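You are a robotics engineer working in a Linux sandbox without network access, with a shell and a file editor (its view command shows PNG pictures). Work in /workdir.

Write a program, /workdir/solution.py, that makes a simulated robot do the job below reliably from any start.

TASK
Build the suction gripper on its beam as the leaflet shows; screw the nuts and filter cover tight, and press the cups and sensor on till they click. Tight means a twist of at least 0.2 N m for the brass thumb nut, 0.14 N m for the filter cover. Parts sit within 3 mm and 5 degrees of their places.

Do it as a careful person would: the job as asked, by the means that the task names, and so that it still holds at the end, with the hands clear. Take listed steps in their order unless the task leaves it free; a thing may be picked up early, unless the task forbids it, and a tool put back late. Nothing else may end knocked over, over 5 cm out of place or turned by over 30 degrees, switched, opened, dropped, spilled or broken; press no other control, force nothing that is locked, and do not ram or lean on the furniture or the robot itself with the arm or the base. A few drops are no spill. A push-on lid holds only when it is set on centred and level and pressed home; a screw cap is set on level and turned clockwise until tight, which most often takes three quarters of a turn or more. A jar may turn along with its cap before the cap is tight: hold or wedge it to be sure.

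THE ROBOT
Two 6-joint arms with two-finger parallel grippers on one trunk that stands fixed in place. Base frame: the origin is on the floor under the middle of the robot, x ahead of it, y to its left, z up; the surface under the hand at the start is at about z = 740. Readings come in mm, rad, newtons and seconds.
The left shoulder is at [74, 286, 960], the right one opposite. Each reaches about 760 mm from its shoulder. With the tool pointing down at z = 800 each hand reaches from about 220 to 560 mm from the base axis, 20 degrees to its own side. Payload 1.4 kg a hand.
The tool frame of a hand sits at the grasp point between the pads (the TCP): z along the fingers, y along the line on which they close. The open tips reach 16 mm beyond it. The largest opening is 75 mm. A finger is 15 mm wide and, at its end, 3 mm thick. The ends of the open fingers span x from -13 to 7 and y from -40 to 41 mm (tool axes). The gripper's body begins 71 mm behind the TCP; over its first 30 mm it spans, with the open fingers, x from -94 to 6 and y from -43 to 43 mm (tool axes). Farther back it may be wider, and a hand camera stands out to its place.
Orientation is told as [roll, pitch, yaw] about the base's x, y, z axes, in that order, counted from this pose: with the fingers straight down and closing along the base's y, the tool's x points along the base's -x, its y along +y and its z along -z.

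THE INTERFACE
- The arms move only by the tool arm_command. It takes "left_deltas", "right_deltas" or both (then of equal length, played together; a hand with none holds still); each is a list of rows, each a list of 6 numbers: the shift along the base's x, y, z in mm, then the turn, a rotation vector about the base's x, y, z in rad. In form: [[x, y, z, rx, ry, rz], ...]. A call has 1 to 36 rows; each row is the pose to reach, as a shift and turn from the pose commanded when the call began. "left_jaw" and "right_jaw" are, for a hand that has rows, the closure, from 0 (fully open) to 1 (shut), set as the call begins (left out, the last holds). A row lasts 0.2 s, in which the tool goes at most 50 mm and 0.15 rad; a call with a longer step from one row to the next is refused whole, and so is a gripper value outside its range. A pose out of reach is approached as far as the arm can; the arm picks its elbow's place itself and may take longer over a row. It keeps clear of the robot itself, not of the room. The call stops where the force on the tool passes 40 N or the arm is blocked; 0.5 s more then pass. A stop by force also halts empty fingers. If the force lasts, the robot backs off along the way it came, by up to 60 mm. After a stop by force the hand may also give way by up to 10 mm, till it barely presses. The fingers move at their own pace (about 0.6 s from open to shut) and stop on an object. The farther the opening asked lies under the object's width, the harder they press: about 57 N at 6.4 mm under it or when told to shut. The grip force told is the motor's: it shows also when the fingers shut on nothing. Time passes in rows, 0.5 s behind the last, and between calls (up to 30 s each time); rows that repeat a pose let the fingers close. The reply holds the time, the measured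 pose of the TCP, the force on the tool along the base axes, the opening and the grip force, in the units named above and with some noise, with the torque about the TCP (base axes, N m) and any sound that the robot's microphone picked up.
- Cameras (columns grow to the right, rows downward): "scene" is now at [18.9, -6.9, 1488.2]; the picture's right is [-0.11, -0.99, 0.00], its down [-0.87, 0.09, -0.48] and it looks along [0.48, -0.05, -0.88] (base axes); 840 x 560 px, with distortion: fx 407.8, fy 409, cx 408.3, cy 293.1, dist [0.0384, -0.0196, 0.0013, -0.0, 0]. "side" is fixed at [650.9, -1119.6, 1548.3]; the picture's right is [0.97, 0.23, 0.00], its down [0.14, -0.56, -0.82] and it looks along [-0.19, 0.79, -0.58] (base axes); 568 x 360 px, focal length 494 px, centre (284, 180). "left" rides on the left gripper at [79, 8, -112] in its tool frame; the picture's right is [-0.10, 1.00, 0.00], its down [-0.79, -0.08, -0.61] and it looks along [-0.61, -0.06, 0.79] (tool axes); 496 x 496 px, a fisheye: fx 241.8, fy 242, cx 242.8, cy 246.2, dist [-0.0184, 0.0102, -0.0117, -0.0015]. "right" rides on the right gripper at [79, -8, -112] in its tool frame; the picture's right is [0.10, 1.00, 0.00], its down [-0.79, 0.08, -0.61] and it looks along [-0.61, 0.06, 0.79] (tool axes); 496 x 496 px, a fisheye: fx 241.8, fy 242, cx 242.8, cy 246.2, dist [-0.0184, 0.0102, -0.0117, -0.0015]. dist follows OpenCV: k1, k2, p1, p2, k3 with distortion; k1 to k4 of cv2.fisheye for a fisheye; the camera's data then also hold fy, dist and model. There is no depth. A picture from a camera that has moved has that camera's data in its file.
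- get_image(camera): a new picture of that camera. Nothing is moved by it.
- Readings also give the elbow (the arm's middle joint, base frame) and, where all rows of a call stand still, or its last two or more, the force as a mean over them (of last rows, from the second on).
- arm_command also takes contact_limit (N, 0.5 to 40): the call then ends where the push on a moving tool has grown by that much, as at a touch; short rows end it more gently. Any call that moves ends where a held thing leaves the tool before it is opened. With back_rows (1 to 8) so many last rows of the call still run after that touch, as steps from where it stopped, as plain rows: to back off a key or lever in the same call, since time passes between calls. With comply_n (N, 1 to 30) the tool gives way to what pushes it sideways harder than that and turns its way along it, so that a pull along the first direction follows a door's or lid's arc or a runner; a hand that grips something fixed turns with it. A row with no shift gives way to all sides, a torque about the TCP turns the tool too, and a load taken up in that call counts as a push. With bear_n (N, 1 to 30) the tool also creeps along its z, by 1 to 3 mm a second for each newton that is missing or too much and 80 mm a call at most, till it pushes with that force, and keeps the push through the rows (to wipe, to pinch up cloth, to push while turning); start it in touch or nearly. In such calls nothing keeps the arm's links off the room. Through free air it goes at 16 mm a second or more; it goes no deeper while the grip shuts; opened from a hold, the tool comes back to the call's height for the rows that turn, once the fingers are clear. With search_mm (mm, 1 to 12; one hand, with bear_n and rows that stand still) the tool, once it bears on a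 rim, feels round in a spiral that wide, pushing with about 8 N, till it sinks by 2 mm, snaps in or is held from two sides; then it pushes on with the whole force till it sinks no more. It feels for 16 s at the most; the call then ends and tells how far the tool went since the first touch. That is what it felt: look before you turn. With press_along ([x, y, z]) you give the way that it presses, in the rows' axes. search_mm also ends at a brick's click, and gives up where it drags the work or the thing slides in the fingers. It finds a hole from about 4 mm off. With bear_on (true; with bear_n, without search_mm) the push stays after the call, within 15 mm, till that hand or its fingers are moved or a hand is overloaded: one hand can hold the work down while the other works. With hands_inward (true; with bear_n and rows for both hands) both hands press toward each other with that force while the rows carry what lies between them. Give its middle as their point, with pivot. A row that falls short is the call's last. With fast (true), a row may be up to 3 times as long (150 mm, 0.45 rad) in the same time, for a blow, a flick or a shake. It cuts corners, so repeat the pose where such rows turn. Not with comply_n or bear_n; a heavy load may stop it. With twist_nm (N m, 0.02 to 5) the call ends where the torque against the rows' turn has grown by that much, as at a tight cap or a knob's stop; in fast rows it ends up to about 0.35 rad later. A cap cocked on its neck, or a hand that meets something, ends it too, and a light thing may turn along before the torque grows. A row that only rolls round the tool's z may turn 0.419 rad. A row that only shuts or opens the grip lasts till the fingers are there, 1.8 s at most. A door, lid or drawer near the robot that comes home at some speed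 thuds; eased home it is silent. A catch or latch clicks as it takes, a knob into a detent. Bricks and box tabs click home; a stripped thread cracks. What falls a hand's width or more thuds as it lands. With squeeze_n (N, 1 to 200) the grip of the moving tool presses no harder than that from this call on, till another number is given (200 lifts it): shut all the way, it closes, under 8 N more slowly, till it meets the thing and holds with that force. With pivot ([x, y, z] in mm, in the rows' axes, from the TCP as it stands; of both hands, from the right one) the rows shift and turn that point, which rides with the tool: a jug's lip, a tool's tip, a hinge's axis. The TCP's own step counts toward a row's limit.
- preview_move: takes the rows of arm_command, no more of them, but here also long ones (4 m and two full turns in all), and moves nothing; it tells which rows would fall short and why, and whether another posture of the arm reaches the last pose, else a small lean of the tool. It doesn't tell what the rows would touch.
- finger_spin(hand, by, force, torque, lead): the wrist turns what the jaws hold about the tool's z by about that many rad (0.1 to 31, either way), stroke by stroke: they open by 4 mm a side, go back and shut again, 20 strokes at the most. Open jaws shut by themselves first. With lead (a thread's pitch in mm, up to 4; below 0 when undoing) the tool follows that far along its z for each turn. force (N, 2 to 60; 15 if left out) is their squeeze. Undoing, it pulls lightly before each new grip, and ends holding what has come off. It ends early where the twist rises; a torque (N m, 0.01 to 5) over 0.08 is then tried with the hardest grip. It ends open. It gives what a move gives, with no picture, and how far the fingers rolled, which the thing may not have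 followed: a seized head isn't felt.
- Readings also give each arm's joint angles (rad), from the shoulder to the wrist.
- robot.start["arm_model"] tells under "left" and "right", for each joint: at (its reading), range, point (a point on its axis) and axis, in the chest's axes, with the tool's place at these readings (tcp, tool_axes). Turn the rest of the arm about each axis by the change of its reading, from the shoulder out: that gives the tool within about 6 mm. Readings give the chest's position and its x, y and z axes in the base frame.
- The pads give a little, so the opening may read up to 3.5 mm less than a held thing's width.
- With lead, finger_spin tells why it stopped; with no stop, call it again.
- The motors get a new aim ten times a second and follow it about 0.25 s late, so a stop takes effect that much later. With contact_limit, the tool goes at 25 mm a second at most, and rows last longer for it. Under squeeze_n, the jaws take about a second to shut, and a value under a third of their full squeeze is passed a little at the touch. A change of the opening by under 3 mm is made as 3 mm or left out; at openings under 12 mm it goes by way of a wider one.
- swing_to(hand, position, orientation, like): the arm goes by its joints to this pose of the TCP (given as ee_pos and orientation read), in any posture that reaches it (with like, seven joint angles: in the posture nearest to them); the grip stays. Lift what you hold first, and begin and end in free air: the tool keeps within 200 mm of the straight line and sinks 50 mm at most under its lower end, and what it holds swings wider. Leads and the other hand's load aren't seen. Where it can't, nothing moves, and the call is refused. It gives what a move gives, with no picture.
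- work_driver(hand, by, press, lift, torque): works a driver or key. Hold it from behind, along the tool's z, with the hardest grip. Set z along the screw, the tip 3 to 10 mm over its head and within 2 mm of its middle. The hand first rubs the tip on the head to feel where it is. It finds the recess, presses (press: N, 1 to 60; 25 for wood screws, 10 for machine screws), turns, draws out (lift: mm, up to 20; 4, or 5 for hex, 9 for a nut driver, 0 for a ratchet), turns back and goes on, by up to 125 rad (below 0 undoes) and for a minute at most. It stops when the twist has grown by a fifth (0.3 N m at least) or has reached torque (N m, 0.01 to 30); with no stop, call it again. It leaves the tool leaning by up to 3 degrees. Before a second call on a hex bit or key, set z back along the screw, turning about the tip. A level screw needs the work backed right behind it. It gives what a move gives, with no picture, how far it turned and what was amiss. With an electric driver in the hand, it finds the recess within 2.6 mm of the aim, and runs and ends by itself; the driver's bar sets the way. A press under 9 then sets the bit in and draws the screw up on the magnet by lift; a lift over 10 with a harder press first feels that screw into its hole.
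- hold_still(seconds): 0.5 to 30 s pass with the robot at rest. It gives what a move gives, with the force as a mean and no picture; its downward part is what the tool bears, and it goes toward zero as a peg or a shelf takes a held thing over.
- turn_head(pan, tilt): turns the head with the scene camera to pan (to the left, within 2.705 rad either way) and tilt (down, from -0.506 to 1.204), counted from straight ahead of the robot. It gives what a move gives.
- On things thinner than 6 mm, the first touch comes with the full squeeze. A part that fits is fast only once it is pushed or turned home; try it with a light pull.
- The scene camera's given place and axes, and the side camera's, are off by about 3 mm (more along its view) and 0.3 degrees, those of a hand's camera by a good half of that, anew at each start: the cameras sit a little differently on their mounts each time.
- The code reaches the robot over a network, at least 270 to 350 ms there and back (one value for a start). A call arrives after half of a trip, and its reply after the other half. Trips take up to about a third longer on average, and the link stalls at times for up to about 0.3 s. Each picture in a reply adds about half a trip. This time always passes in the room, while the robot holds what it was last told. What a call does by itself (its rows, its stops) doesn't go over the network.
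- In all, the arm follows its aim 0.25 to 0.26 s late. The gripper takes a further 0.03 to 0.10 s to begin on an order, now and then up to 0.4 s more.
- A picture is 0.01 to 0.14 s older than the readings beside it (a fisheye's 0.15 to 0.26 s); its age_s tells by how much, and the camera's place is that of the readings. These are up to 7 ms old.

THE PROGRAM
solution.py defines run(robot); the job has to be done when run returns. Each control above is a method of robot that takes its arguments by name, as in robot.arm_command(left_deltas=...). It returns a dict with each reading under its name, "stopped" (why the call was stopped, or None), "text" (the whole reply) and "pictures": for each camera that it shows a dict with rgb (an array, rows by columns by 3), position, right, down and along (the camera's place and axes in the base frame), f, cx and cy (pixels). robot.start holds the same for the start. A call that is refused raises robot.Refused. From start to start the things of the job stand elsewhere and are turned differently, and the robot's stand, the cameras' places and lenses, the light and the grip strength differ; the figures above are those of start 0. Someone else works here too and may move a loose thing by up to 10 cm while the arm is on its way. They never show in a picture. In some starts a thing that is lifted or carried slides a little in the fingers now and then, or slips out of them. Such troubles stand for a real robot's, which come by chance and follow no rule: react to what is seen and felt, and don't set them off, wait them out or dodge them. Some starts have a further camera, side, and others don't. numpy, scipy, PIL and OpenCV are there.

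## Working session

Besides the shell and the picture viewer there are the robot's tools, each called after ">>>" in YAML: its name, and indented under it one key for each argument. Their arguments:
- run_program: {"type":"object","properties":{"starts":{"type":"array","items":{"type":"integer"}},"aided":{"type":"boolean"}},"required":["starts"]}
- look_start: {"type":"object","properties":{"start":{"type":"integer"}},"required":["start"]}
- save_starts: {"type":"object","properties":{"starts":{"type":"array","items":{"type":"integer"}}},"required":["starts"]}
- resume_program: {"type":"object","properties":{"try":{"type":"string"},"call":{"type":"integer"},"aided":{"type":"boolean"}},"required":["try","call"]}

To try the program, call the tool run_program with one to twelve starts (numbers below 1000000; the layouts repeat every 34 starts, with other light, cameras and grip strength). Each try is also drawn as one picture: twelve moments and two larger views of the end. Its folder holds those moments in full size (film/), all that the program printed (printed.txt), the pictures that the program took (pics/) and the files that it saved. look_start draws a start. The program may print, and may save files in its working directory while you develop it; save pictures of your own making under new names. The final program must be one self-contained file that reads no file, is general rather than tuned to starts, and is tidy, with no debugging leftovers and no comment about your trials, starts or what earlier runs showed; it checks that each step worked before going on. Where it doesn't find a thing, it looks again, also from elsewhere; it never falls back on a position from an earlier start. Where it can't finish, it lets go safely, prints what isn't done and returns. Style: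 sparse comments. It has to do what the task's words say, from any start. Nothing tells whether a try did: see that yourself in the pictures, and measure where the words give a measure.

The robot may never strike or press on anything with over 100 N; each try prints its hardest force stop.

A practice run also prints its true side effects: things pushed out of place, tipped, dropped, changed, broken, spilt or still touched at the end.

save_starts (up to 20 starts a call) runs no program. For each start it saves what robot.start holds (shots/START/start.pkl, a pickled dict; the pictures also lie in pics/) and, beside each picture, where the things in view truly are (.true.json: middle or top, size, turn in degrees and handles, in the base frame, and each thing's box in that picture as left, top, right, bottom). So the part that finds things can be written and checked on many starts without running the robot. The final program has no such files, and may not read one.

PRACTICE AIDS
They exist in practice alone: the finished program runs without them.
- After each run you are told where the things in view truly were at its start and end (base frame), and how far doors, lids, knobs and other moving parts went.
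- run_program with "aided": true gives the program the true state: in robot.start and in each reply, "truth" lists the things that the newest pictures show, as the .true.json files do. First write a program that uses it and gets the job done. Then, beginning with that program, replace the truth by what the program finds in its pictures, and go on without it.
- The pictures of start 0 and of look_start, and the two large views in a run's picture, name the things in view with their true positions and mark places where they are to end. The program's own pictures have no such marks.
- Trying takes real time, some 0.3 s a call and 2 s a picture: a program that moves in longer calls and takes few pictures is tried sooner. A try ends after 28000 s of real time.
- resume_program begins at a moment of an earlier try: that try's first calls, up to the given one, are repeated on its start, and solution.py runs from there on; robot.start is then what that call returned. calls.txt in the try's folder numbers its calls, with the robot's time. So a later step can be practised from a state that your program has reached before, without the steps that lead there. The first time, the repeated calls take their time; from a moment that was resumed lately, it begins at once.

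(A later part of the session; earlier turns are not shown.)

```bash
cd /workdir; cat src/00_geom.py src/10_vision.py
```

```text
"""Assembles the suction gripper: cross arms, thumb nuts, cups, filter, cover and sensor.

Lengths are in mm, angles in rad, poses are 4x4 matrices in the base frame.
"""
import os

os.environ.setdefault("OMP_NUM_THREADS", "1")
os.environ.setdefault("OPENBLAS_NUM_THREADS", "1")

import itertools

import cv2
import numpy as np
from scipy.spatial.transform import Rotation

TABLE = 740.0
UP = np.array([0.0, 0.0, 1.0])
norm = np.linalg.norm
rad = np.radians


class Trouble(Exception):
    """A step did not work and may be tried again."""


# ---------------------------------------------------------------- geometry

def unit(v):
    v = np.asarray(v, float)
    return v / (norm(v, axis=-1, keepdims=True) + 1e-12)


def wrap(angle, period=2 * np.pi):
    return (angle + period / 2) % period - period / 2


def rx(a):
    c, s = np.cos(a), np.sin(a)
    return np.array([[1, 0, 0], [0, c, -s], [0, s, c]])


def ry(a):
    c, s = np.cos(a), np.sin(a)
    return np.array([[c, 0, s], [0, 1, 0], [-s, 0, c]])


def rz(a):
    c, s = np.cos(a), np.sin(a)
    return np.array([[c, -s, 0], [s, c, 0], [0, 0, 1]])


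def expm(w):
    return cv2.Rodrigues(np.asarray(w, float))[0]


def logm(R):
    return Rotation.from_matrix(R).as_rotvec()


def pose(R=None, p=(0, 0, 0)):
    T = np.eye(4)
    T[:3, 3] = p
    if R is not None:
        T[:3, :3] = R
    return T


def inv(T):
    return pose(T[:3, :3].T, -T[:3, :3].T @ T[:3, 3])


def apply(T, X):
    return np.asarray(X, float) @ T[:3, :3].T + T[:3, 3]


def shifted(T, d):
    return pose(T[:3, :3], T[:3, 3] + d)


def raised(T, dz):
    return shifted(T, UP * dz)


def twist(x, centre):
    """Shift by x[:3] and turn by x[3:] about the centre."""
    R = expm(x[3:6])
    return pose(R, centre + x[:3] - R @ centre)


def turned(T, angle, centre):
    return twist(np.r_[0, 0, 0, 0, 0, angle], centre) @ T


def gap(A, B):
    """The shift and turn that take pose A to pose B."""
    return np.r_[B[:3, 3] - A[:3, 3], logm(B[:3, :3] @ A[:3, :3].T)]


def yaw_of(T):
    return np.arctan2(-T[0, 1], T[1, 1])


def tilt_of(T):
    return np.arccos(np.clip(T[2, 2], -1, 1))


# ---------------------------------------------------------------- kinematics

SIDE = {"left": -1.0, "right": 1.0}
DOWN = np.diag([-1.0, 1.0, -1.0])
UPPER, FORE, BEND = 264.0, np.hypot(245, 60), np.arctan2(60, 245)
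Q_MIN = np.array([-2.583, -1.536, BEND + 0.06, -1.536, 0.035, -2.059])
Q_MAX = np.array([3.019, 2.059, 3.054, 1.536, 3.107, 2.059])


def shoulder(hand):
    return np.array([60, -300 * SIDE[hand], 960.0])


def tool_pose(p, heading, lean):
    """Fingers closing level, leaning forward from straight down toward the heading."""
    return pose(rz(heading) @ ry(-lean) @ DOWN, p)


def chain(hand, q):
    """Joint axes, a point on each, and the tool's pose."""
    s = SIDE[hand]
    R1 = rz(s * q[0])
    R2 = R1 @ ry(q[1])
    R3 = R2 @ ry(q[2] - np.pi / 2)
    R4 = R3 @ ry(q[3] - np.pi / 2)
    R5 = R4 @ rx(-s * (q[4] - np.pi / 2))
    R6 = R5 @ rz(-s * q[5])
    points = np.cumsum([shoulder(hand), 20 * R1[:, 0], UPPER * R2[:, 2], R3 @ [245, 0, 60], -74 * R4[:, 2], 0 * UP], 0)
    axes = np.array([s * UP, R1[:, 1], R1[:, 1], R1[:, 1], -s * R4[:, 0], -s * R5[:, 2]])
    return axes, points, pose(R6 @ DOWN, points[5] + R6 @ [-44, 0, -166.3])


def forward(hand, q):
    return chain(hand, q)[2]


def inverse(hand, T):
    """Joint angles for a tool pose; the elbow is straight where the pose is too far."""
    s = SIDE[hand]
    wrist = apply(T, [-44, 0, -166.3]) - shoulder(hand)
    swing = np.arctan2(wrist[1], wrist[0])
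    M = rz(-swing) @ T[:3, :3] @ DOWN
    pitch = np.arctan2(M[0, 2], M[2, 2])
    u, v = np.hypot(wrist[0], wrist[1]) - 20 + 74 * np.sin(pitch), wrist[2] + 74 * np.cos(pitch)
    d = np.hypot(u, v)
    q2 = np.arctan2(u, v) - np.arccos(np.clip((UPPER**2 + d * d - FORE**2) / (2 * UPPER * d), -1, 1))
    q3 = np.pi + BEND - np.arccos(np.clip((UPPER**2 + FORE**2 - d * d) / (2 * UPPER * FORE), -1, 1))
    q5 = np.pi / 2 + s * np.arcsin(np.clip(M[1, 2], -1, 1))
    return np.array([s * swing, q2, q3, pitch - q2 - q3 + np.pi, q5, -s * np.arctan2(M[1, 0], M[1, 1])])


def jacobian(hand, q, point=None):
    axes, points, T = chain(hand, q)
    return np.vstack([np.cross(axes, (T[:3, 3] if point is None else point) - points).T, axes.T])


def gravity(hand, q):
    """Rough torque of the arm's weight on each joint, N m."""
    axes, p, T = chain(hand, q)
    links = [(1, 1.4, (p[1] + p[2]) / 2), (2, 1.0, (p[2] + p[3]) / 2), (3, 0.45, (p[3] + p[4]) / 2),
             (5, 0.9, apply(T, [-35, 0, -100]))]
    torque = np.zeros(6)
    for last, mass, centre in links:
        lever = centre - p[:last + 1]
        torque[:last + 1] += 9.81e-3 * mass * (axes[:last + 1, 1] * lever[:, 0] - axes[:last + 1, 0] * lever[:, 1])
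    return torque


# ---------------------------------------------------------------- solids

COLOUR = dict(table=(180, 172, 140), alu=(160, 165, 170), jig=(75, 85, 92), steel=(150, 152, 152),
              black=(35, 35, 37), brass=(150, 120, 50), blue=(45, 90, 155), red=(160, 50, 42),
              yellow=(190, 155, 45), cover=(72, 76, 82), white=(205, 205, 200), plate=(135, 143, 148))


class Box:
    def __init__(self, paint, x, y, z):
        self.paint = paint
        self.lo, self.hi = np.sort(np.array([x, y, z], float), 1).T
        self.centre = (self.lo + self.hi) / 2
        self.radius = norm(self.hi - self.centre)
        points, tangents = [], []
        for a in range(3):
            b, c = (a + 1) % 3, (a + 2) % 3
            n = max(round((self.hi[a] - self.lo[a]) / 2.5), 1)
            for u, v in itertools.product((self.lo[b], self.hi[b]), (self.lo[c], self.hi[c])):
                X = np.zeros((n, 3))
                X[:, a], X[:, b], X[:, c] = self.lo[a] + (np.arange(n) + 0.5) / n * (self.hi[a] - self.lo[a]), u, v
                points.append(X)
                tangents.append(np.tile(np.eye(3)[a], (n, 1)))
        self.outline = np.vstack(points), np.vstack(tangents)

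    def edges(self, eye):
        return self.outline

    def hit(self, eye, D):
        D = np.where(abs(D) < 1e-9, 1e-9, D)
        a, b = (self.lo - eye) / D, (self.hi - eye) / D
        near = np.minimum(a, b)
        t, face = near.max(1), near.argmax(1)
        ok = (t < np.maximum(a, b).min(1)) & (t > 0)
        return np.where(ok, t, np.inf), -np.sign(D) * (face[:, None] == np.arange(3))

    def distance(self, X):
        d = np.maximum(self.lo - X, X - self.hi)
        return norm(np.maximum(d, 0), axis=1) + np.minimum(d.max(1), 0)


class Cone:
    """A truncated cone or cylinder along z."""

    def __init__(self, paint, xy, z0, z1, r0, r1=None):
        self.paint = paint
        self.base, self.h = np.array([*xy, z0], float), z1 - z0
        self.r0, self.r1 = r0, r0 if r1 is None else r1
        self.slope = (self.r1 - r0) / self.h
        self.centre = self.base + UP * self.h / 2
        self.radius = np.hypot(self.h / 2, max(r0, self.r1))

    def edges(self, eye):
        points, tangents = [], []
        for z, r in ((0, self.r0), (self.h, self.r1)):
            a = np.linspace(0, 2 * np.pi, int(max(4 * r, 8)), endpoint=False)
            points.append(np.c_[r * np.cos(a), r * np.sin(a), 0 * a + z])
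            tangents.append(np.c_[-np.sin(a), np.cos(a), 0 * a])
        o = eye - self.base
        spread = np.arccos(np.clip((self.r0 + self.slope * o[2]) / (np.hypot(o[0], o[1]) + 1e-9), -1, 1))
        n = int(max(self.h / 1.3, 1))
        z = (np.arange(n) + 0.5) * self.h / n
        r = self.r0 + self.slope * z
        for a in np.arctan2(o[1], o[0]) + np.array([-spread, spread]):
            points.append(np.c_[r * np.cos(a), r * np.sin(a), z])
            tangents.append(np.tile(unit([self.slope * np.cos(a), self.slope * np.sin(a), 1]), (n, 1)))
        return np.vstack(points) + self.base, np.vstack(tangents)

    def hit(self, eye, D):
        o = eye - self.base
        r = self.r0 + self.slope * o[2]
        a = D[:, 0]**2 + D[:, 1]**2 - (self.slope * D[:, 2])**2
        a = np.where(abs(a) < 1e-9, 1e-9, a)
        b = D[:, 0] * o[0] + D[:, 1] * o[1] - r * self.slope * D[:, 2]
        disc = b * b - a * (o[0]**2 + o[1]**2 - r * r)
        t = (-b - np.sqrt(np.maximum(disc, 0))) / a
        P = o + t[:, None] * D
        t = np.where((disc > 0) & (t > 0) & (P[:, 2] >= 0) & (P[:, 2] <= self.h), t, np.inf)
        N = unit(np.c_[P[:, :2], -self.slope * np.hypot(P[:, 0], P[:, 1])])
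        if not 0 <= o[2] <= self.h:
            z, r, sign = (self.h, self.r1, 1) if o[2] > self.h else (0, self.r0, -1)
            s = (z - o[2]) / np.where(abs(D[:, 2]) < 1e-9, 1e-9, D[:, 2])
            cap = (s > 0) & (np.hypot(o[0] + s * D[:, 0], o[1] + s * D[:, 1]) < r)
            t = np.where(cap, s, t)
            N[cap] = sign * UP
        return t, N

    def distance(self, X):
        X = X - self.base
        side = np.hypot(X[:, 0], X[:, 1]) - self.r0 - self.slope * np.clip(X[:, 2], 0, self.h)
        end = np.maximum(-X[:, 2], X[:, 2] - self.h)
        return np.hypot(np.maximum(side, 0), np.maximum(end, 0)) + np.minimum(np.maximum(side, end), 0)


class Shape:
    def __init__(self, solids):
        self.solids = solids
        self.centre = np.mean([s.centre for s in solids], 0)
        self.radius = max(norm(s.centre - self.centre) + s.radius for s in solids)

    def edges(self, eye):
        points, tangents = zip(*(s.edges(eye) for s in self.solids))
        return np.vstack(points), np.vstack(tangents)

    def distance(self, X):
        return np.min([s.distance(X) for s in self.solids], 0)


class Body:
    """A shape at a pose."""

    def __init__(self, shape, T):
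        self.shape, self.T = shape, T

    @property
    def p(self):
        return self.T[:3, 3]

    def moved(self, D):
        return Body(self.shape, D @ self.T)


def rays_near(solid, eye, D):
    v = solid.centre - eye
    spare = v @ v - solid.radius**2
    return np.flatnonzero(D @ v > np.sqrt(spare) - 1e-6) if spare > 0 else np.arange(len(D))


def cast(bodies, eye, D):
    """Depth and expected colour along rays, and the index of the body met (-1: table, -2: bare steel)."""
    depth = np.where(D[:, 2] < -1e-3, (TABLE - eye[2]) / np.minimum(D[:, 2], -1e-3), 1e5)
    colour = np.tile(np.array(COLOUR["table"], float), (len(D), 1))
    who = np.full(len(D), -1)
    for i, body in enumerate(bodies):
        R = body.T[:3, :3]
        o, local = (eye - body.p) @ R, D @ R
        near = rays_near(body.shape, o, local)
        local = local[near]
        for solid in body.shape.solids if len(near) else ():
            k = rays_near(solid, o, local)
            if len(k):
                t, N = solid.hit(o, local[k])
                front = t < depth[near[k]]
                k = near[k[front]]
                depth[k], who[k] = t[front], -2 if solid.paint == "steel" else i
                colour[k] = np.outer(0.68 + 0.32 * (N[front] @ R[2]), COLOUR[solid.paint])
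    return depth, colour, who


# ---------------------------------------------------------------- pictures

class Lens:
    def __init__(self, picture):
        self.f = np.array([picture["f"], picture.get("fy", picture["f"])])
        self.c = np.array([picture["cx"], picture["cy"]])
        self.dist = np.r_[picture.get("dist", []), np.zeros(5)][:5]
        self.fisheye = picture.get("model") == "fisheye"
        self.size = np.array(picture["rgb"].shape[1::-1])

    def project(self, X):
        x, y, z, d = X[..., 0], X[..., 1], X[..., 2], self.dist
        if self.fisheye:
            r = np.hypot(x, y) + 1e-9
            t = np.minimum(np.arctan2(r, z), 1.3)
            t2 = t * t
            k = t * (1 + t2 * (d[0] + t2 * (d[1] + t2 * (d[2] + t2 * d[3])))) / r
            u, v = x * k, y * k
        else:
            u, v = x / np.maximum(z, 1e-3), y / np.maximum(z, 1e-3)
            r2 = np.minimum(u * u + v * v, 2.0)
            k = 1 + r2 * (d[0] + r2 * (d[1] + r2 * d[4]))
            u, v = (u * k + 2 * d[2] * u * v + d[3] * (r2 + 2 * u * u),
                    v * k + d[2] * (r2 + 2 * v * v) + 2 * d[3] * u * v)
        return np.stack([u, v], -1) * self.f + self.c

    def rays(self, uv):
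        uv = np.asarray(uv, float)
        a = (uv - self.c) / self.f
        for _ in range(5):
            t = norm(a, axis=-1, keepdims=True) + 1e-9
            D = np.concatenate([a * np.sin(t) / t, np.cos(t)] if self.fisheye else [a, 0 * t + 1], -1)
            a = a + (uv - self.project(D)) / self.f
        return unit(D)

    def across(self, M, points, tangents):
        """Image points of edge samples under the pose M, and their image normals."""
        uv = self.project(apply(M, points))
        return uv, unit(self.project(apply(M, points + 0.1 * tangents)) - uv) @ [[0, 1], [-1, 0]]


def balanced(rgb):
    """The picture scaled so that the table top has its usual colour."""
    image = rgb.astype(np.float32)
    r, g, b = cv2.split(cv2.blur(image, (5, 5)))
    top = (r > 1.08 * b) & (r < 1.9 * b) & (g > 0.8 * r) & (g < 1.08 * r) & (g > 45)
    if top.sum() > 500:
        top &= g >= np.percentile(g[top], 40)
        image *= (np.array(COLOUR["table"]) / np.median(image[top], 0)).astype(np.float32)
    return image


def sample(image, uv):
    uv = uv.astype(np.float32)
    return cv2.remap(image, uv[..., 0], uv[..., 1], cv2.INTER_LINEAR, borderMode=cv2.BORDER_REPLICATE)


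def subdued(c):
    return c - 0.55 * c.mean(-1, keepdims=True)


def gauge(a, b):
    """Colour weights under which the step from a to b reads 1; blind to shade beside a strong colour."""
    sat_a, sat_b = (np.ptp(c, axis=1) / c.max(1) for c in (a, b))
    pale, step = unit(np.where((sat_a > sat_b)[:, None], b, a)), b - a
    hue = step - pale * (step * pale).sum(1, keepdims=True)
    strong = (np.maximum(sat_a, sat_b) > 0.5) & (norm(hue, axis=1) > 8)
    d = unit(np.where(strong[:, None], hue + 0.08 * step, subdued(subdued(step))))
    return d / np.maximum((d * step).sum(1, keepdims=True), 1)


def match(image, uv, normals, gauges, reach):
    """Offset of the likeliest edge along each normal, and its quality."""
    s = np.arange(-reach - 1, reach + 1.05, 0.5)
    line = uv[:, None] + s[None, :, None] * normals[:, None]
    along = (normals @ [[0, -1], [1, 0]])[:, None]
    v = np.einsum("nsc,nc->ns", sum(sample(image, line + k * along) for k in (-1, 0, 1)) / 3, gauges)
    s, slope = s[2:-2], 0.8 * (v[:, 4:] - v[:, :-4] + 2 * (v[:, 3:-1] - v[:, 1:-3]))
    quality = np.minimum(slope, 1.0) - 0.25 * np.clip(slope - 2, 0, 2)
    peak = np.zeros(slope.shape, bool)
    peak[:, 1:-1] = (slope[:, 1:-1] >= slope[:, :-2]) & (slope[:, 1:-1] > slope[:, 2:]) & (quality[:, 1:-1] > 0.15)
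    merit = peak * np.sqrt(np.maximum(quality, 0)) * np.exp(-0.5 * (s / (0.7 * reach))**2)
    i, j = np.arange(len(uv)), np.clip(merit.argmax(1), 1, len(s) - 2)
    left, mid, right = slope[i, j - 1], slope[i, j], slope[i, j + 1]
    offset = s[j] + 0.5 * np.clip(0.5 * (left - right) / np.minimum(left - 2 * mid + right, -1e-6), -0.5, 0.5)
    return offset, np.where(merit[i, j] > 0, np.clip(quality[i, j] * 1.5, 0, 1), 0)


class Fit:
    """Result of an edge fit: the twist x about a centre, as a pose D, and the picture's information on it."""

    def __init__(self, x, centre, info=None, score=0.0, count=0.0):
        self.x, self.D, self.score, self.count = x, twist(x, centre), score, count
        self.info = np.zeros((6, 6)) if info is None else info


class View:
    def __init__(self, picture, camera=None):
        self.lens, self.image = Lens(picture), balanced(picture["rgb"])
        U, _, V = np.linalg.svd(np.c_[picture["right"], picture["down"], picture["along"]])
        self.told = pose(U @ V, picture["position"])
        self.C = self.told if camera is None else camera
        free = np.zeros(self.image.shape[:2], np.uint8)
        free[4:-4, 4:-4] = 1
        if self.lens.fisheye:
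            free &= cv2.circle(0 * free, tuple(int(n) for n in self.lens.size // 2), int(self.lens.size[0] / 2), 1, -1)
        self.free = free

    @property
    def eye(self):
        return self.C[:3, 3]

    def project(self, X):
        return self.lens.project(apply(inv(self.C), X))

    def rays(self, uv):
        return self.lens.rays(uv) @ self.C[:3, :3].T

    def on_level(self, uv, z):
        D = self.rays(uv)
        return self.eye + D * (z - self.eye[2]) / np.minimum(D[..., 2:], -1e-3)

    def shows(self, X):
        ij = np.clip(np.round(self.project(X)).astype(int), 0, self.lens.size - 1)
        return (self.free[ij[..., 1], ij[..., 0]] > 0) & ((X - self.eye) @ self.C[:3, 2] > 0)

    def hide(self, corners, margin=2):
        """Leaves out what lies behind the convex hull of these points."""
        t = np.linspace(0, 1, 5)[:, None, None, None]
        uv = self.project((corners[:, None] * t + corners[None] * (1 - t)).reshape(-1, 3))
        hull = cv2.convexHull(np.round(np.clip(uv, -5000, 5000)).astype(np.int32))
        cv2.fillConvexPoly(self.free, hull, 0)
        cv2.polylines(self.free, [hull], True, 0, 2 * margin)

    def outline(self, body, scene):
        """Visible edge samples of a body: points, tangents, colour gauges and weights."""
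        P, G = body.shape.edges(apply(inv(body.T), self.eye))
        P, G = apply(body.T, P), G @ body.T[:3, :3].T
        seen = self.shows(P)
        P, G = P[seen], G[seen]
        uv, far = self.project(P), norm(P - self.eye, axis=1)
        along = (self.project(P + 0.1 * G) - uv) * 10
        n, span = unit(along) @ [[0, 1], [-1, 0]], norm(along, axis=1)
        D = np.vstack([unit(P - self.eye)] + [self.rays(uv + k * n) for k in (-0.3, 0.3, -2.2, 2.2)])
        depth, colour, who = cast(scene, self.eye, D)
        depth, colour, shiny = depth.reshape(5, -1), colour.reshape(5, -1, 3), who.reshape(5, -1) == -2
        g = gauge(colour[1], colour[2])
        clutter = np.maximum(abs(((colour[3] - colour[1]) * g).sum(1)), abs(((colour[4] - colour[2]) * g).sum(1)))
        ok = ((depth[0] > far - 0.3) & (norm(subdued(colour[2] - colour[1]), axis=1) > 14) & (clutter < 0.7)
              & ~shiny[1] & ~shiny[2] & (span * far / self.lens.f[0] > 0.25))
        return P[ok], G[ok], g[ok], np.minimum(span[ok] * 1.2, 1.0)

    def fit(self, bodies, others, spread, reaches=(4, 3, 2, 2), centre=None, start=None):
        """Moves the bodies as one till their edges lie on the picture's; spread is the prior on that twist."""
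        centre = bodies[0].p if centre is None else centre
        spread = np.asarray(spread, float)
        prior = np.diag(spread**-2.0) if spread.ndim == 1 else np.linalg.inv(spread)
        x = np.zeros(6) if start is None else np.array(start, float)
        W, drawn = inv(self.C), None
        for reach in reaches:
            D = twist(x, centre)
            if drawn is None or abs(self.lens.project(apply(W @ D, P)) - drawn).max() > 2.5:
                now = [b.moved(D) for b in bodies]
                P, G, gauges, weight = map(np.concatenate, zip(*(self.outline(b, now + others) for b in now)))
                if len(P) < 8:
                    return Fit(x, centre)
                drawn = self.project(P)
                P, G = apply(inv(D), P), G @ D[:3, :3]
            uv, n = self.lens.across(W @ D, P, G)
            offset, quality = match(self.image, uv, n, gauges, reach)
            steps = np.diag([1e-2] * 3 + [1e-4] * 3)
            J = np.stack([((self.lens.project(apply(W @ twist(x + e, centre), P)) - uv) * n).sum(1) / e.sum()
                          for e in steps], 1)
            scale, dx = max(0.3 * reach, 0.5), np.zeros(6)
            for _ in range(4):
                w = quality * weight / (1 + ((offset - J @ dx) / scale)**2)**2 / (1.6 * max(1, scale))**2
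                info = (J.T * w) @ J
                dx = np.linalg.solve(info + prior, (J.T * w) @ offset - prior @ x)
            x = x + dx
        agree = quality * np.exp(-0.5 * ((offset - J @ dx) / 0.7)**2)
        return Fit(x, centre, info, float(weight @ agree / weight.sum()), float(weight.sum()))
```

```bash
cd /workdir; cat src/20_models.py src/30_arm.py
```

```text
# ---------------------------------------------------------------- the things

BEAM_TOP = 44.0
STUDS = (-138.0, -46.0, 46.0, 138.0)
STUD_TOP = 68.5
FILTER_Y, SENSOR_Y = -198.0, 198.0
NIPPLE_Y, NIPPLE_TOP = 56.0, 47.0


def lathe(paint, profile, xy=(0, 0)):
    return [Cone(paint, xy, z0, z1, r0, r1) for (z0, r0), (z1, r1) in zip(profile, profile[1:]) if z1 > z0]


def beam_shape():
    solids = [Box("alu", (-15, 15), (-220, 220), (14, BEAM_TOP)), Box("jig", (-26, 26), (-236, 236), (0, 6))]
    for s in (-1, 1):
        solids.append(Box("jig", (-20, 20), (s * 221, s * 232), (6, 24)))
        solids += [Box("jig", (u * 15.3, u * 25.3), (s * 80.4, s * 104.4), (6, 28.5)) for u in (-1, 1)]
        solids.append(Cone("steel", (0, SENSOR_Y + 10 * s), BEAM_TOP, 53.5, 2.5))
    solids += [Cone("steel", (0, y), BEAM_TOP, STUD_TOP, 3) for y in STUDS]
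    solids += lathe("black", [(BEAM_TOP, 14.3), (48, 14.3), (48, 11), (54.5, 11)], (0, FILTER_Y))
    return Shape(solids + lathe("brass", [(54.5, 3.3), (68, 3.3), (69.5, 2)], (0, FILTER_Y)))


def cross_arm_shape():
    solids = [Box("blue", (-11, 11), (-70, 70), (9, 21))]
    for s in (-1, 1):
        xy = (0, s * NIPPLE_Y)
        solids += [Box("blue", (-11, 11), (s * 16, s * 21), (0, 9)), Cone("brass", xy, 21, 25, 7),
                   Cone("steel", xy, 25, 38, 5.5)]
        solids += lathe("brass", [(38, 2.9), (NIPPLE_TOP - 1.5, 2.9), (NIPPLE_TOP, 1.6)], xy)
    return Shape(solids)


BEAM = beam_shape()
SHAPES = {
    "cross arm": cross_arm_shape(),
    "nut": Shape(lathe("brass", [(0, 6), (5, 6), (5, 12.4), (14, 12.4)]) + [Cone("black", (0, 0), 14, 14.05, 3.1)]),
    "cup": Shape(lathe("red", [(0, 7), (8, 7), (11.5, 10.3), (15.5, 7.5), (22.5, 11)])),
    "filter": Shape(lathe("white", [(0, 7.9), (22, 7.9)])),
    "cover": Shape(lathe("cover", [(0, 15), (12, 15), (12, 14), (36, 14)])),
    "sensor": Shape([Box("yellow", (-10, 10), (-17, 17), (0, 36))]),
}


# ---------------------------------------------------------------- an arm

FLEX = np.array([0, 1.2, -2.0, 10.0, 0, 0]) * 1e-3          # rad per N m, between reading and link
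BACKLASH = np.array([3.3, 1.7, 0.3, 1.4, 3.3, 2.5]) * 1e-3
STIFFNESS = np.array([80.0, 80.0, 80.0, 10.0, 10.0, 10.0])  # N m per rad
# What is learnt of an arm: joint offsets, their local drift, its base's shift against the beam, its camera's turn.
ERROR_SPREAD = np.r_[rad([1.7, 1.0, 1.0, 2.8, 1.6, 3.6]), np.array([1.5, 2, 2, 3, 2.5, 2.5]) * 1e-3, 6, 6, 1.5, [0.003] * 3]
LEAD_SPREAD = np.array([3.0, 4.0, 5.0, 8.0, 7.0, 6.0]) * 1e-3
PULSE_GAIN = np.array([0.6, 0.7, 0.6, 0.45, 0.45, 0.5])
PULSE_NOISE = np.array([1.5, 3.0, 4.0, 2.0, 1.5, 2.0]) * 1e-3

# Outline of the open right gripper as its camera sees it: segments in tool axes.
GRIPPER_OUTLINE = np.array([
    [11.4, 56.2, -57.3, 10.1, 42.6, -20.8], [9.7, 41.3, -15.8, 7.9, 38.7, 8.7], [-4.4, 36.5, 13.6, -43.9, 36.3, -43.2],
    [4.7, 37.4, 14.7, -1.1, 37.5, 15.3], [-21.2, 51.8, -69.5, 15.2, 52.4, -69.0], [9.7, -44.0, -20.6, 12.0, -55.9, -55.2],
    [7.6, -39.5, 8.6, 9.3, -42.7, -15.9], [-35.1, -36.9, -32.9, -1.3, -35.8, 9.4], [11.9, -56.1, -58.0, 12.9, -55.4, -73.3],
    [2.2, 18.7, -72.2, 1.2, -0.8, -71.8], [9.3, -6.3, -66.0, 9.3, -24.2, -66.0], [-4.6, -2.0, -67.4, -4.6, -1.7, -60.4],
]).reshape(-1, 2, 3)

# A finger from its inner face outward: (z, x from, x to, thickness).
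FINGER = np.array([(16, -3, 7, 2), (8, -8, 8, 3), (-20, -28, 10, 6.5), (-48, -47, 11.5, 15), (-58, -75, 12, 19),
                   (-72, -94, 13, 19)], float)


def corners(x, y, z):
    return np.array(list(itertools.product(x, y, z)), float)


def gripper_hulls(opening):
    """Convex pieces of the gripper, in tool axes."""
    hulls = [corners((13, -94), (-46, 46), (-65, -100)), corners((-10, -75), (-32, 32), (-100, -200))]
    for s in (-1, 1):
        rings = [corners((x0, x1), s * (opening / 2 + np.array([0, thick])), [z]) for z, x0, x1, thick in FINGER]
        hulls += [np.vstack(pair) for pair in zip(rings, rings[1:])]
    return hulls


def nominal_mount(side):
    along = unit([-0.6117, 0.0594 * side, 0.7888])
    right = np.array([0.0976 * side, 0.9952, 0])
    right = unit(right - along * (along @ right))
    return pose(np.c_[right, np.cross(along, right), along], [78.5, -7.8 * side, -112.3])


def blend(A, B, t):
    """Pose between A and B; a tool that closes level keeps doing so."""
    turn = wrap(yaw_of(B) - yaw_of(A))
    rest = logm((rz(turn) @ A[:3, :3]).T @ B[:3, :3])
    return pose(rz(turn * t) @ A[:3, :3] @ expm(rest * t), A[:3, 3] * (1 - t) + B[:3, 3] * t)


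class Arm:
    """Moves one arm by its true pose, working against the friction of each joint."""

    def __init__(self, robot, name):
        self.robot, self.name = robot, name
        self.errors, self.doubt = np.zeros(18), np.diag(ERROR_SPREAD**2)
        self.play, self.seat = np.zeros(6), nominal_mount(SIDE[name])
        self.lead_trim, self.pulse_trim = np.zeros((2, 6)), np.zeros((2, 6))
        self.travel = np.zeros(6)
        self.q = self.joints(robot.start)
        self.take(robot.start)
        self.lead_doubt = np.diag(np.r_[np.zeros(6), LEAD_SPREAD, LEAD_SPREAD]**2)
        self.reset_aim(0.5)

    def reset_aim(self, spread, strain=0.0):
        """Takes the measured pose for the commanded one, with so many mm of doubt."""
        self.aim = forward(self.name, self.q + strain)
        self.lead_doubt[:6], self.lead_doubt[:, :6] = 0, 0
        self.lead_doubt[:6, :6] = np.diag(spread * np.repeat([1, 0.004], 3))**2

    def joints(self, reply):
        return np.delete(reply[self.name + "_joint angles"], 2)

    def take(self, reply):
        q = self.joints(reply)
        self.play = np.clip(self.play + (q - self.q) / BACKLASH, -1, 1)
        self.travel += abs(q - self.q)
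        self.q, self.reply = q, reply
        self.opening = reply[self.name + "_opening"]
        self.force = np.array(reply.get(self.name + "_mean force", reply[self.name + "_contact_force"]))
        self.load = jacobian(self.name, q).T @ np.r_[1e-3 * self.force, reply[self.name + "_torque"]]

    @property
    def offset(self):
        return self.errors[:6] + self.errors[6:12]

    @property
    def base(self):
        return self.errors[12:15]

    @property
    def mount(self):
        return self.seat @ pose(expm(self.errors[15:]))

    @property
    def link_angles(self):
        return self.q + self.offset + FLEX * gravity(self.name, self.q) - BACKLASH * self.play

    @property
    def tool(self):
        return shifted(forward(self.name, self.link_angles), self.base)

    def jacobian(self, point):
        return jacobian(self.name, self.link_angles, point - self.base)

    def reading_for(self, T):
        q = inverse(self.name, shifted(T, -self.base))
        return q - self.offset - FLEX * gravity(self.name, q)

    def slack(self, T):
        """How far the nearest joint is from its limit at this pose."""
        q = inverse(self.name, shifted(T, -self.base))
        straight = q[2] - Q_MIN[2]
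        q = q - self.offset
        return min((q - Q_MIN).min(), (Q_MAX - q).min(), straight)

    def friction(self, q):
        """Half width of each joint's dead band, and the command offset at its middle."""
        load = gravity(self.name, q)
        band = np.array([6.5, 10, 5, 22, 18, 14]) + np.array([0, 2.3, 2.7, 8, 8, 8]) * abs(load)
        return band * 1e-3, -np.array([0, 0.5, 0.8, 4, 4, 4]) * load * 1e-3

    def send(self, commands, opening=None, **options):
        """Plays joint commands, one a row."""
        poses = []
        for q in commands:
            T, before = forward(self.name, np.clip(q, Q_MIN + 0.005, Q_MAX - 0.005)), poses[-1] if poses else self.aim
            step = gap(before, T)
            n = int(max(norm(step[:3]) / 49, norm(step[3:]) / 0.145) / (3 if options.get("fast") else 1)) + 1
            poses += [twist(step * (k + 1) / n, before[:3, 3]) @ before for k in range(n)]
        if opening is not None:
            options[self.name + "_jaw"] = float(np.clip(1 - opening / 75, 0, 1))
        for i in range(0, len(poses), 36):
            rows = [gap(self.aim, T).tolist() for T in poses[i:i + 36]]
            reply = self.robot.arm_command(**{self.name + "_deltas": rows}, **options)
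            self.take(reply)
            if reply["stopped"]:
                self.reset_aim(4.0)
                break
            if any("out of reach" in key for key in reply):
                self.reset_aim(6.0, -self.load / STIFFNESS)
                raise Trouble(f"the {self.name} arm fell short")
            self.aim = poses[i:i + 36][-1]
        return reply

    def rest_command(self):
        return self.q + self.friction(self.q)[1]

    def commands_for(self, poses):
        """Commands that lead each joint by its friction, the readings they should give and the ways they end in."""
        commands, way, last = [], np.zeros(6), self.q - BACKLASH * self.play
        for T in poses:
            q = self.reading_for(T)
            way = np.clip(way + (q - last) / 0.002, -1, 1)
            band, sag = self.friction(q)
            lead = band + np.where(way > 0, *self.lead_trim)
            commands.append(q + sag + way * (lead + BACKLASH))
            last = q
        return commands, last + way * BACKLASH, way

    def route(self, targets, speed):
        """Poses a row apart through the targets, easing in and out."""
        poses = [self.tool] + list(targets)
        steps = [gap(a, b) for a, b in zip(poses, poses[1:])]
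        knots = np.cumsum([0] + [max(norm(s[:3]), 330 * norm(s[3:]), 1e-3) for s in steps])
        n = int(knots[-1] / (0.2 * speed) * 1.3) + 2
        t = np.arange(1, n + 1) / n
        places = np.interp((t - 0.3 * np.sin(2 * np.pi * t) / (2 * np.pi)) * knots[-1], knots, np.arange(len(knots)))
        spans = np.minimum(places.astype(int), len(steps) - 1)
        return [blend(poses[k], poses[k + 1], u - k) for k, u in zip(spans, places)]

    def glide(self, *targets, speed=200, opening=None, free=True):
        before = self.q
        commands, goal, way = self.commands_for(self.route(targets, speed))
        reply = self.send(commands + commands[-1:] * 2 + [goal + self.friction(goal)[1]], opening)
        if reply["stopped"]:
            raise Trouble(f"the {self.name} arm was stopped: {reply['stopped']}")
        if free:
            self.learn(goal, way * (abs(goal - before) > 0.02) * (abs(way) > 0.9))

    def learn(self, goal, way):
        """Kalman update of the commanded pose and the leads from where the moved joints came to rest."""
        R, moved = self.aim[:3, :3], way != 0
        turn = np.eye(6)
        turn[3:, 3:] = R
        H = np.c_[np.linalg.solve(jacobian(self.name, self.q), turn), np.diag(way > 0) * -1, np.diag(way < 0)][moved]
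        P = self.lead_doubt + np.diag(np.r_[np.zeros(6), LEAD_SPREAD, LEAD_SPREAD] * 0.15)**2
        S = H @ P @ H.T + np.diag(LEAD_SPREAD[moved] * 0.5)**2
        limit = 3 * np.sqrt(np.diag(S))
        K = P @ H.T @ np.linalg.inv(S)
        x, self.lead_doubt = K @ np.clip((self.q - goal)[moved], -limit, limit), P - K @ H @ P
        self.aim = pose(R @ expm(x[3:6]), self.aim[:3, 3] + x[:3])
        self.lead_trim = self.lead_trim + x[6:].reshape(2, 6)

    def nudge(self, step):
        """Moves joints by a few mrad with one short pulse of the command."""
        way, before = np.sign(step), self.q
        step = step + BACKLASH * (way - self.play) * abs(way)
        band, sag = self.friction(before)
        kick = way * (1.55 * band + np.where(way > 0, *self.pulse_trim)) + step / PULSE_GAIN
        rest = before + sag
        self.send([rest, rest + kick, rest], fast=True)
        learn = 0.6 * np.clip((step - self.q + before) * way, -0.006, 0.006) / PULSE_GAIN
        self.pulse_trim = np.clip(self.pulse_trim + learn * np.array([way > 0, way < 0]), -0.02, 0.03)

    def settle(self, target, tolerance=(1.0, 1.0, 1.0, 0.02), point=(0, 0, 0), tries=6):
        """Brings a point of the tool within the tolerance (x, y, z, turn) of where the target pose has it."""
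        weight = 1 / np.r_[tolerance[:3], [tolerance[3]] * 3]
        here = pose(None, point)
        for attempt in range(tries + 1):
            error = gap(self.tool @ here, target @ here) * weight
            if abs(error).max() < 1 or attempt == tries:
                return abs(error).max()
            J = self.jacobian(apply(self.tool, point)) * weight[:, None]
            plans = []
            for use in map(np.array, itertools.product((0, 1), repeat=6)):
                step = np.linalg.solve((J * use).T @ (J * use) + np.eye(6) * 0.03**-2, (J * use).T @ error)
                noise = (PULSE_NOISE + 0.15 * abs(step)) * use
                plans.append((norm(error - J @ step)**2 + 0.4 * norm(J * noise)**2, step * use))
            cost, step = min(plans, key=lambda plan: plan[0])
            if cost > norm(error)**2 - 0.3:
                return abs(error).max()
            if abs(step).max() > 0.025:
                self.glide(target, speed=60)
            else:
                self.nudge(step)

    def effort(self, point, force, torque=(0, 0, 0)):
        """Command offset that makes the soft joints push at a point, N and N m."""
        return self.jacobian(point).T @ np.r_[1e-3 * np.asarray(force), torque] / STIFFNESS

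    def grip(self, opening, rows=3, **options):
        self.send([self.rest_command()] * rows, opening, **options)

    def picture(self):
        keep = np.ones(18)
        keep[6:12] = np.exp(-self.travel.sum() / 1.5 - 0.15 * np.minimum(self.travel / 0.005, 1))
        self.errors, self.travel = self.errors * keep, np.zeros(6)
        self.doubt = self.doubt * np.outer(keep, keep) + np.diag(ERROR_SPREAD**2 * (1 - keep**2))
        view = View(self.robot.get_image(camera=self.name)["pictures"][self.name], self.tool @ self.mount)
        for hull in gripper_hulls(self.opening):
            view.hide(apply(self.tool, hull))
        return view

    def sensitivity(self, view):
        """How the arm's errors move things in its picture, and the spread of that twist about the camera."""
        G = np.zeros((6, 18))
        G[:, :6] = G[:, 6:12] = -self.jacobian(view.eye)
        G[:3, 12:15], G[3:, 15:] = -np.eye(3), -view.C[:3, :3]
        return G, G @ self.doubt @ G.T + np.diag([0.3] * 3 + [0.0007] * 3)**2

    def correct(self, view, G, S, fit):
        self.errors = self.errors + self.doubt @ G.T @ np.linalg.solve(S, fit.x)
        view.C = self.tool @ self.mount

    def calibrate(self, view, marks, others):
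        """Kalman update of the arm's errors from the marks in its picture. Returns the fit's score."""
        G, S = self.sensitivity(view)
        if np.sqrt(np.diag(S)[3:].max()) > 0.012:
            best, random = Fit(np.zeros(6), view.eye), np.random.default_rng(0)
            for k in range(50):
                start = random.multivariate_normal(np.zeros(6), S) * (k > 0)
                fit = view.fit(marks, others, S, (16, 12, 8, 6, 4, 3, 2, 2), view.eye, start)
                best = fit if fit.score * fit.count > best.score * best.count else best
                if best.score > (0.75 if k < 8 else 0.62):
                    break
            if best.score < 0.5 or best.count < 150:
                return 0.0
            self.correct(view, G, S, best)
            G, S = self.sensitivity(view)
        fit = view.fit(marks, others, S, (6, 4, 3, 2, 2), view.eye)
        if fit.score < 0.45 or fit.count < 80:
            return 0.0
        self.correct(view, G, S, fit)
        W, PG = np.linalg.inv(S), self.doubt @ G.T
        self.doubt = self.doubt - PG @ (W - W @ np.linalg.solve(fit.info + W, W)) @ PG.T
        self.doubt = (self.doubt + self.doubt.T) / 2
        return fit.score

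    def seat_camera(self, view):
        """Finds how the camera sits on its mount from the outline of the open fingers."""
        side, t = SIDE[self.name], np.linspace(0, 1, 10)[:, None]
        ends = GRIPPER_OUTLINE * [1, side, 1]
        P = (ends[:, :1] * (1 - t) + ends[:, 1:] * t).reshape(-1, 3)
        G = np.repeat(unit(ends[:, 1] - ends[:, 0]), 10, 0) * side
        sigma, x = np.array([2.0] * 3 + [0.003] * 3), np.zeros(6)

        def seat(x):
            return nominal_mount(side) @ pose(expm(x[3:]), x[:3])

        for reach in (10, 7, 4, 3, 2, 2):
            uv, n = view.lens.across(inv(seat(x)), P, G)
            offset, quality = match(view.image, uv, n, np.full((len(P), 3), 1 / 240), reach)
            J = np.stack([((view.lens.project(apply(inv(seat(x + e)), P)) - uv) * n).sum(1) / e.sum()
                          for e in np.diag(sigma * 1e-3)], 1)
            dx = np.zeros(6)
            for _ in range(4):
                w = quality / (1 + ((offset - J @ dx) / max(0.3 * reach, 0.5))**2)**2
                dx = np.linalg.solve((J.T * w) @ J + np.diag(sigma**-2), (J.T * w) @ offset - x / sigma**2)
            x = x + dx
        return np.mean((quality > 0) & (abs(offset - J @ dx) < 0.7)), seat(x)


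def find_beam(view):
    """Searches a picture from a fixed camera for the beam. Returns the score and the body."""
    P, G, gauges, weight = view.outline(*(lambda b: (b, [b]))(Body(BEAM, pose(None, (540, 0, TABLE)))))
    keep = np.random.default_rng(0).random(len(P)) < weight * 500 / max(weight.sum(), 1)
    P, G, gauges = P[keep] - (540, 0, TABLE), G[keep], gauges[keep]
    if len(P) < 50:
        return 0.0, None
    image, ys, guesses = cv2.GaussianBlur(view.image, (0, 0), 1.0), np.arange(-120, 121, 6), []
    for yaw, x in itertools.product(rad([-4, -2, 0, 2, 4]), range(380, 720, 3)):
        n = view.lens.across(inv(view.C) @ pose(rz(yaw), (x, 0, TABLE)), P, G)[1]
        uv = view.project(P @ rz(yaw).T + np.c_[0 * ys + x, ys, 0 * ys + TABLE][:, None])
        merit = np.clip(((sample(image, uv + 2 * n) - sample(image, uv - 2 * n)) * gauges).sum(2), -0.3, 0.7).mean(1)
        guesses.append((merit.max(), x, ys[merit.argmax()], yaw))
    found = []
    for _, x, y, yaw in sorted(guesses)[-4:]:
        beam = Body(BEAM, pose(rz(yaw), (x, y, TABLE)))
        fit = view.fit([beam], [], [10, 10, 3, 0.004, 0.004, 0.02], (4, 3, 2, 2, 2))
        T = fit.D @ beam.T
        found.append((fit.score, Body(BEAM, pose(rz(yaw_of(T)), (T[0, 3], T[1, 3], TABLE)))))
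    return max(found, key=lambda f: f[0])
```

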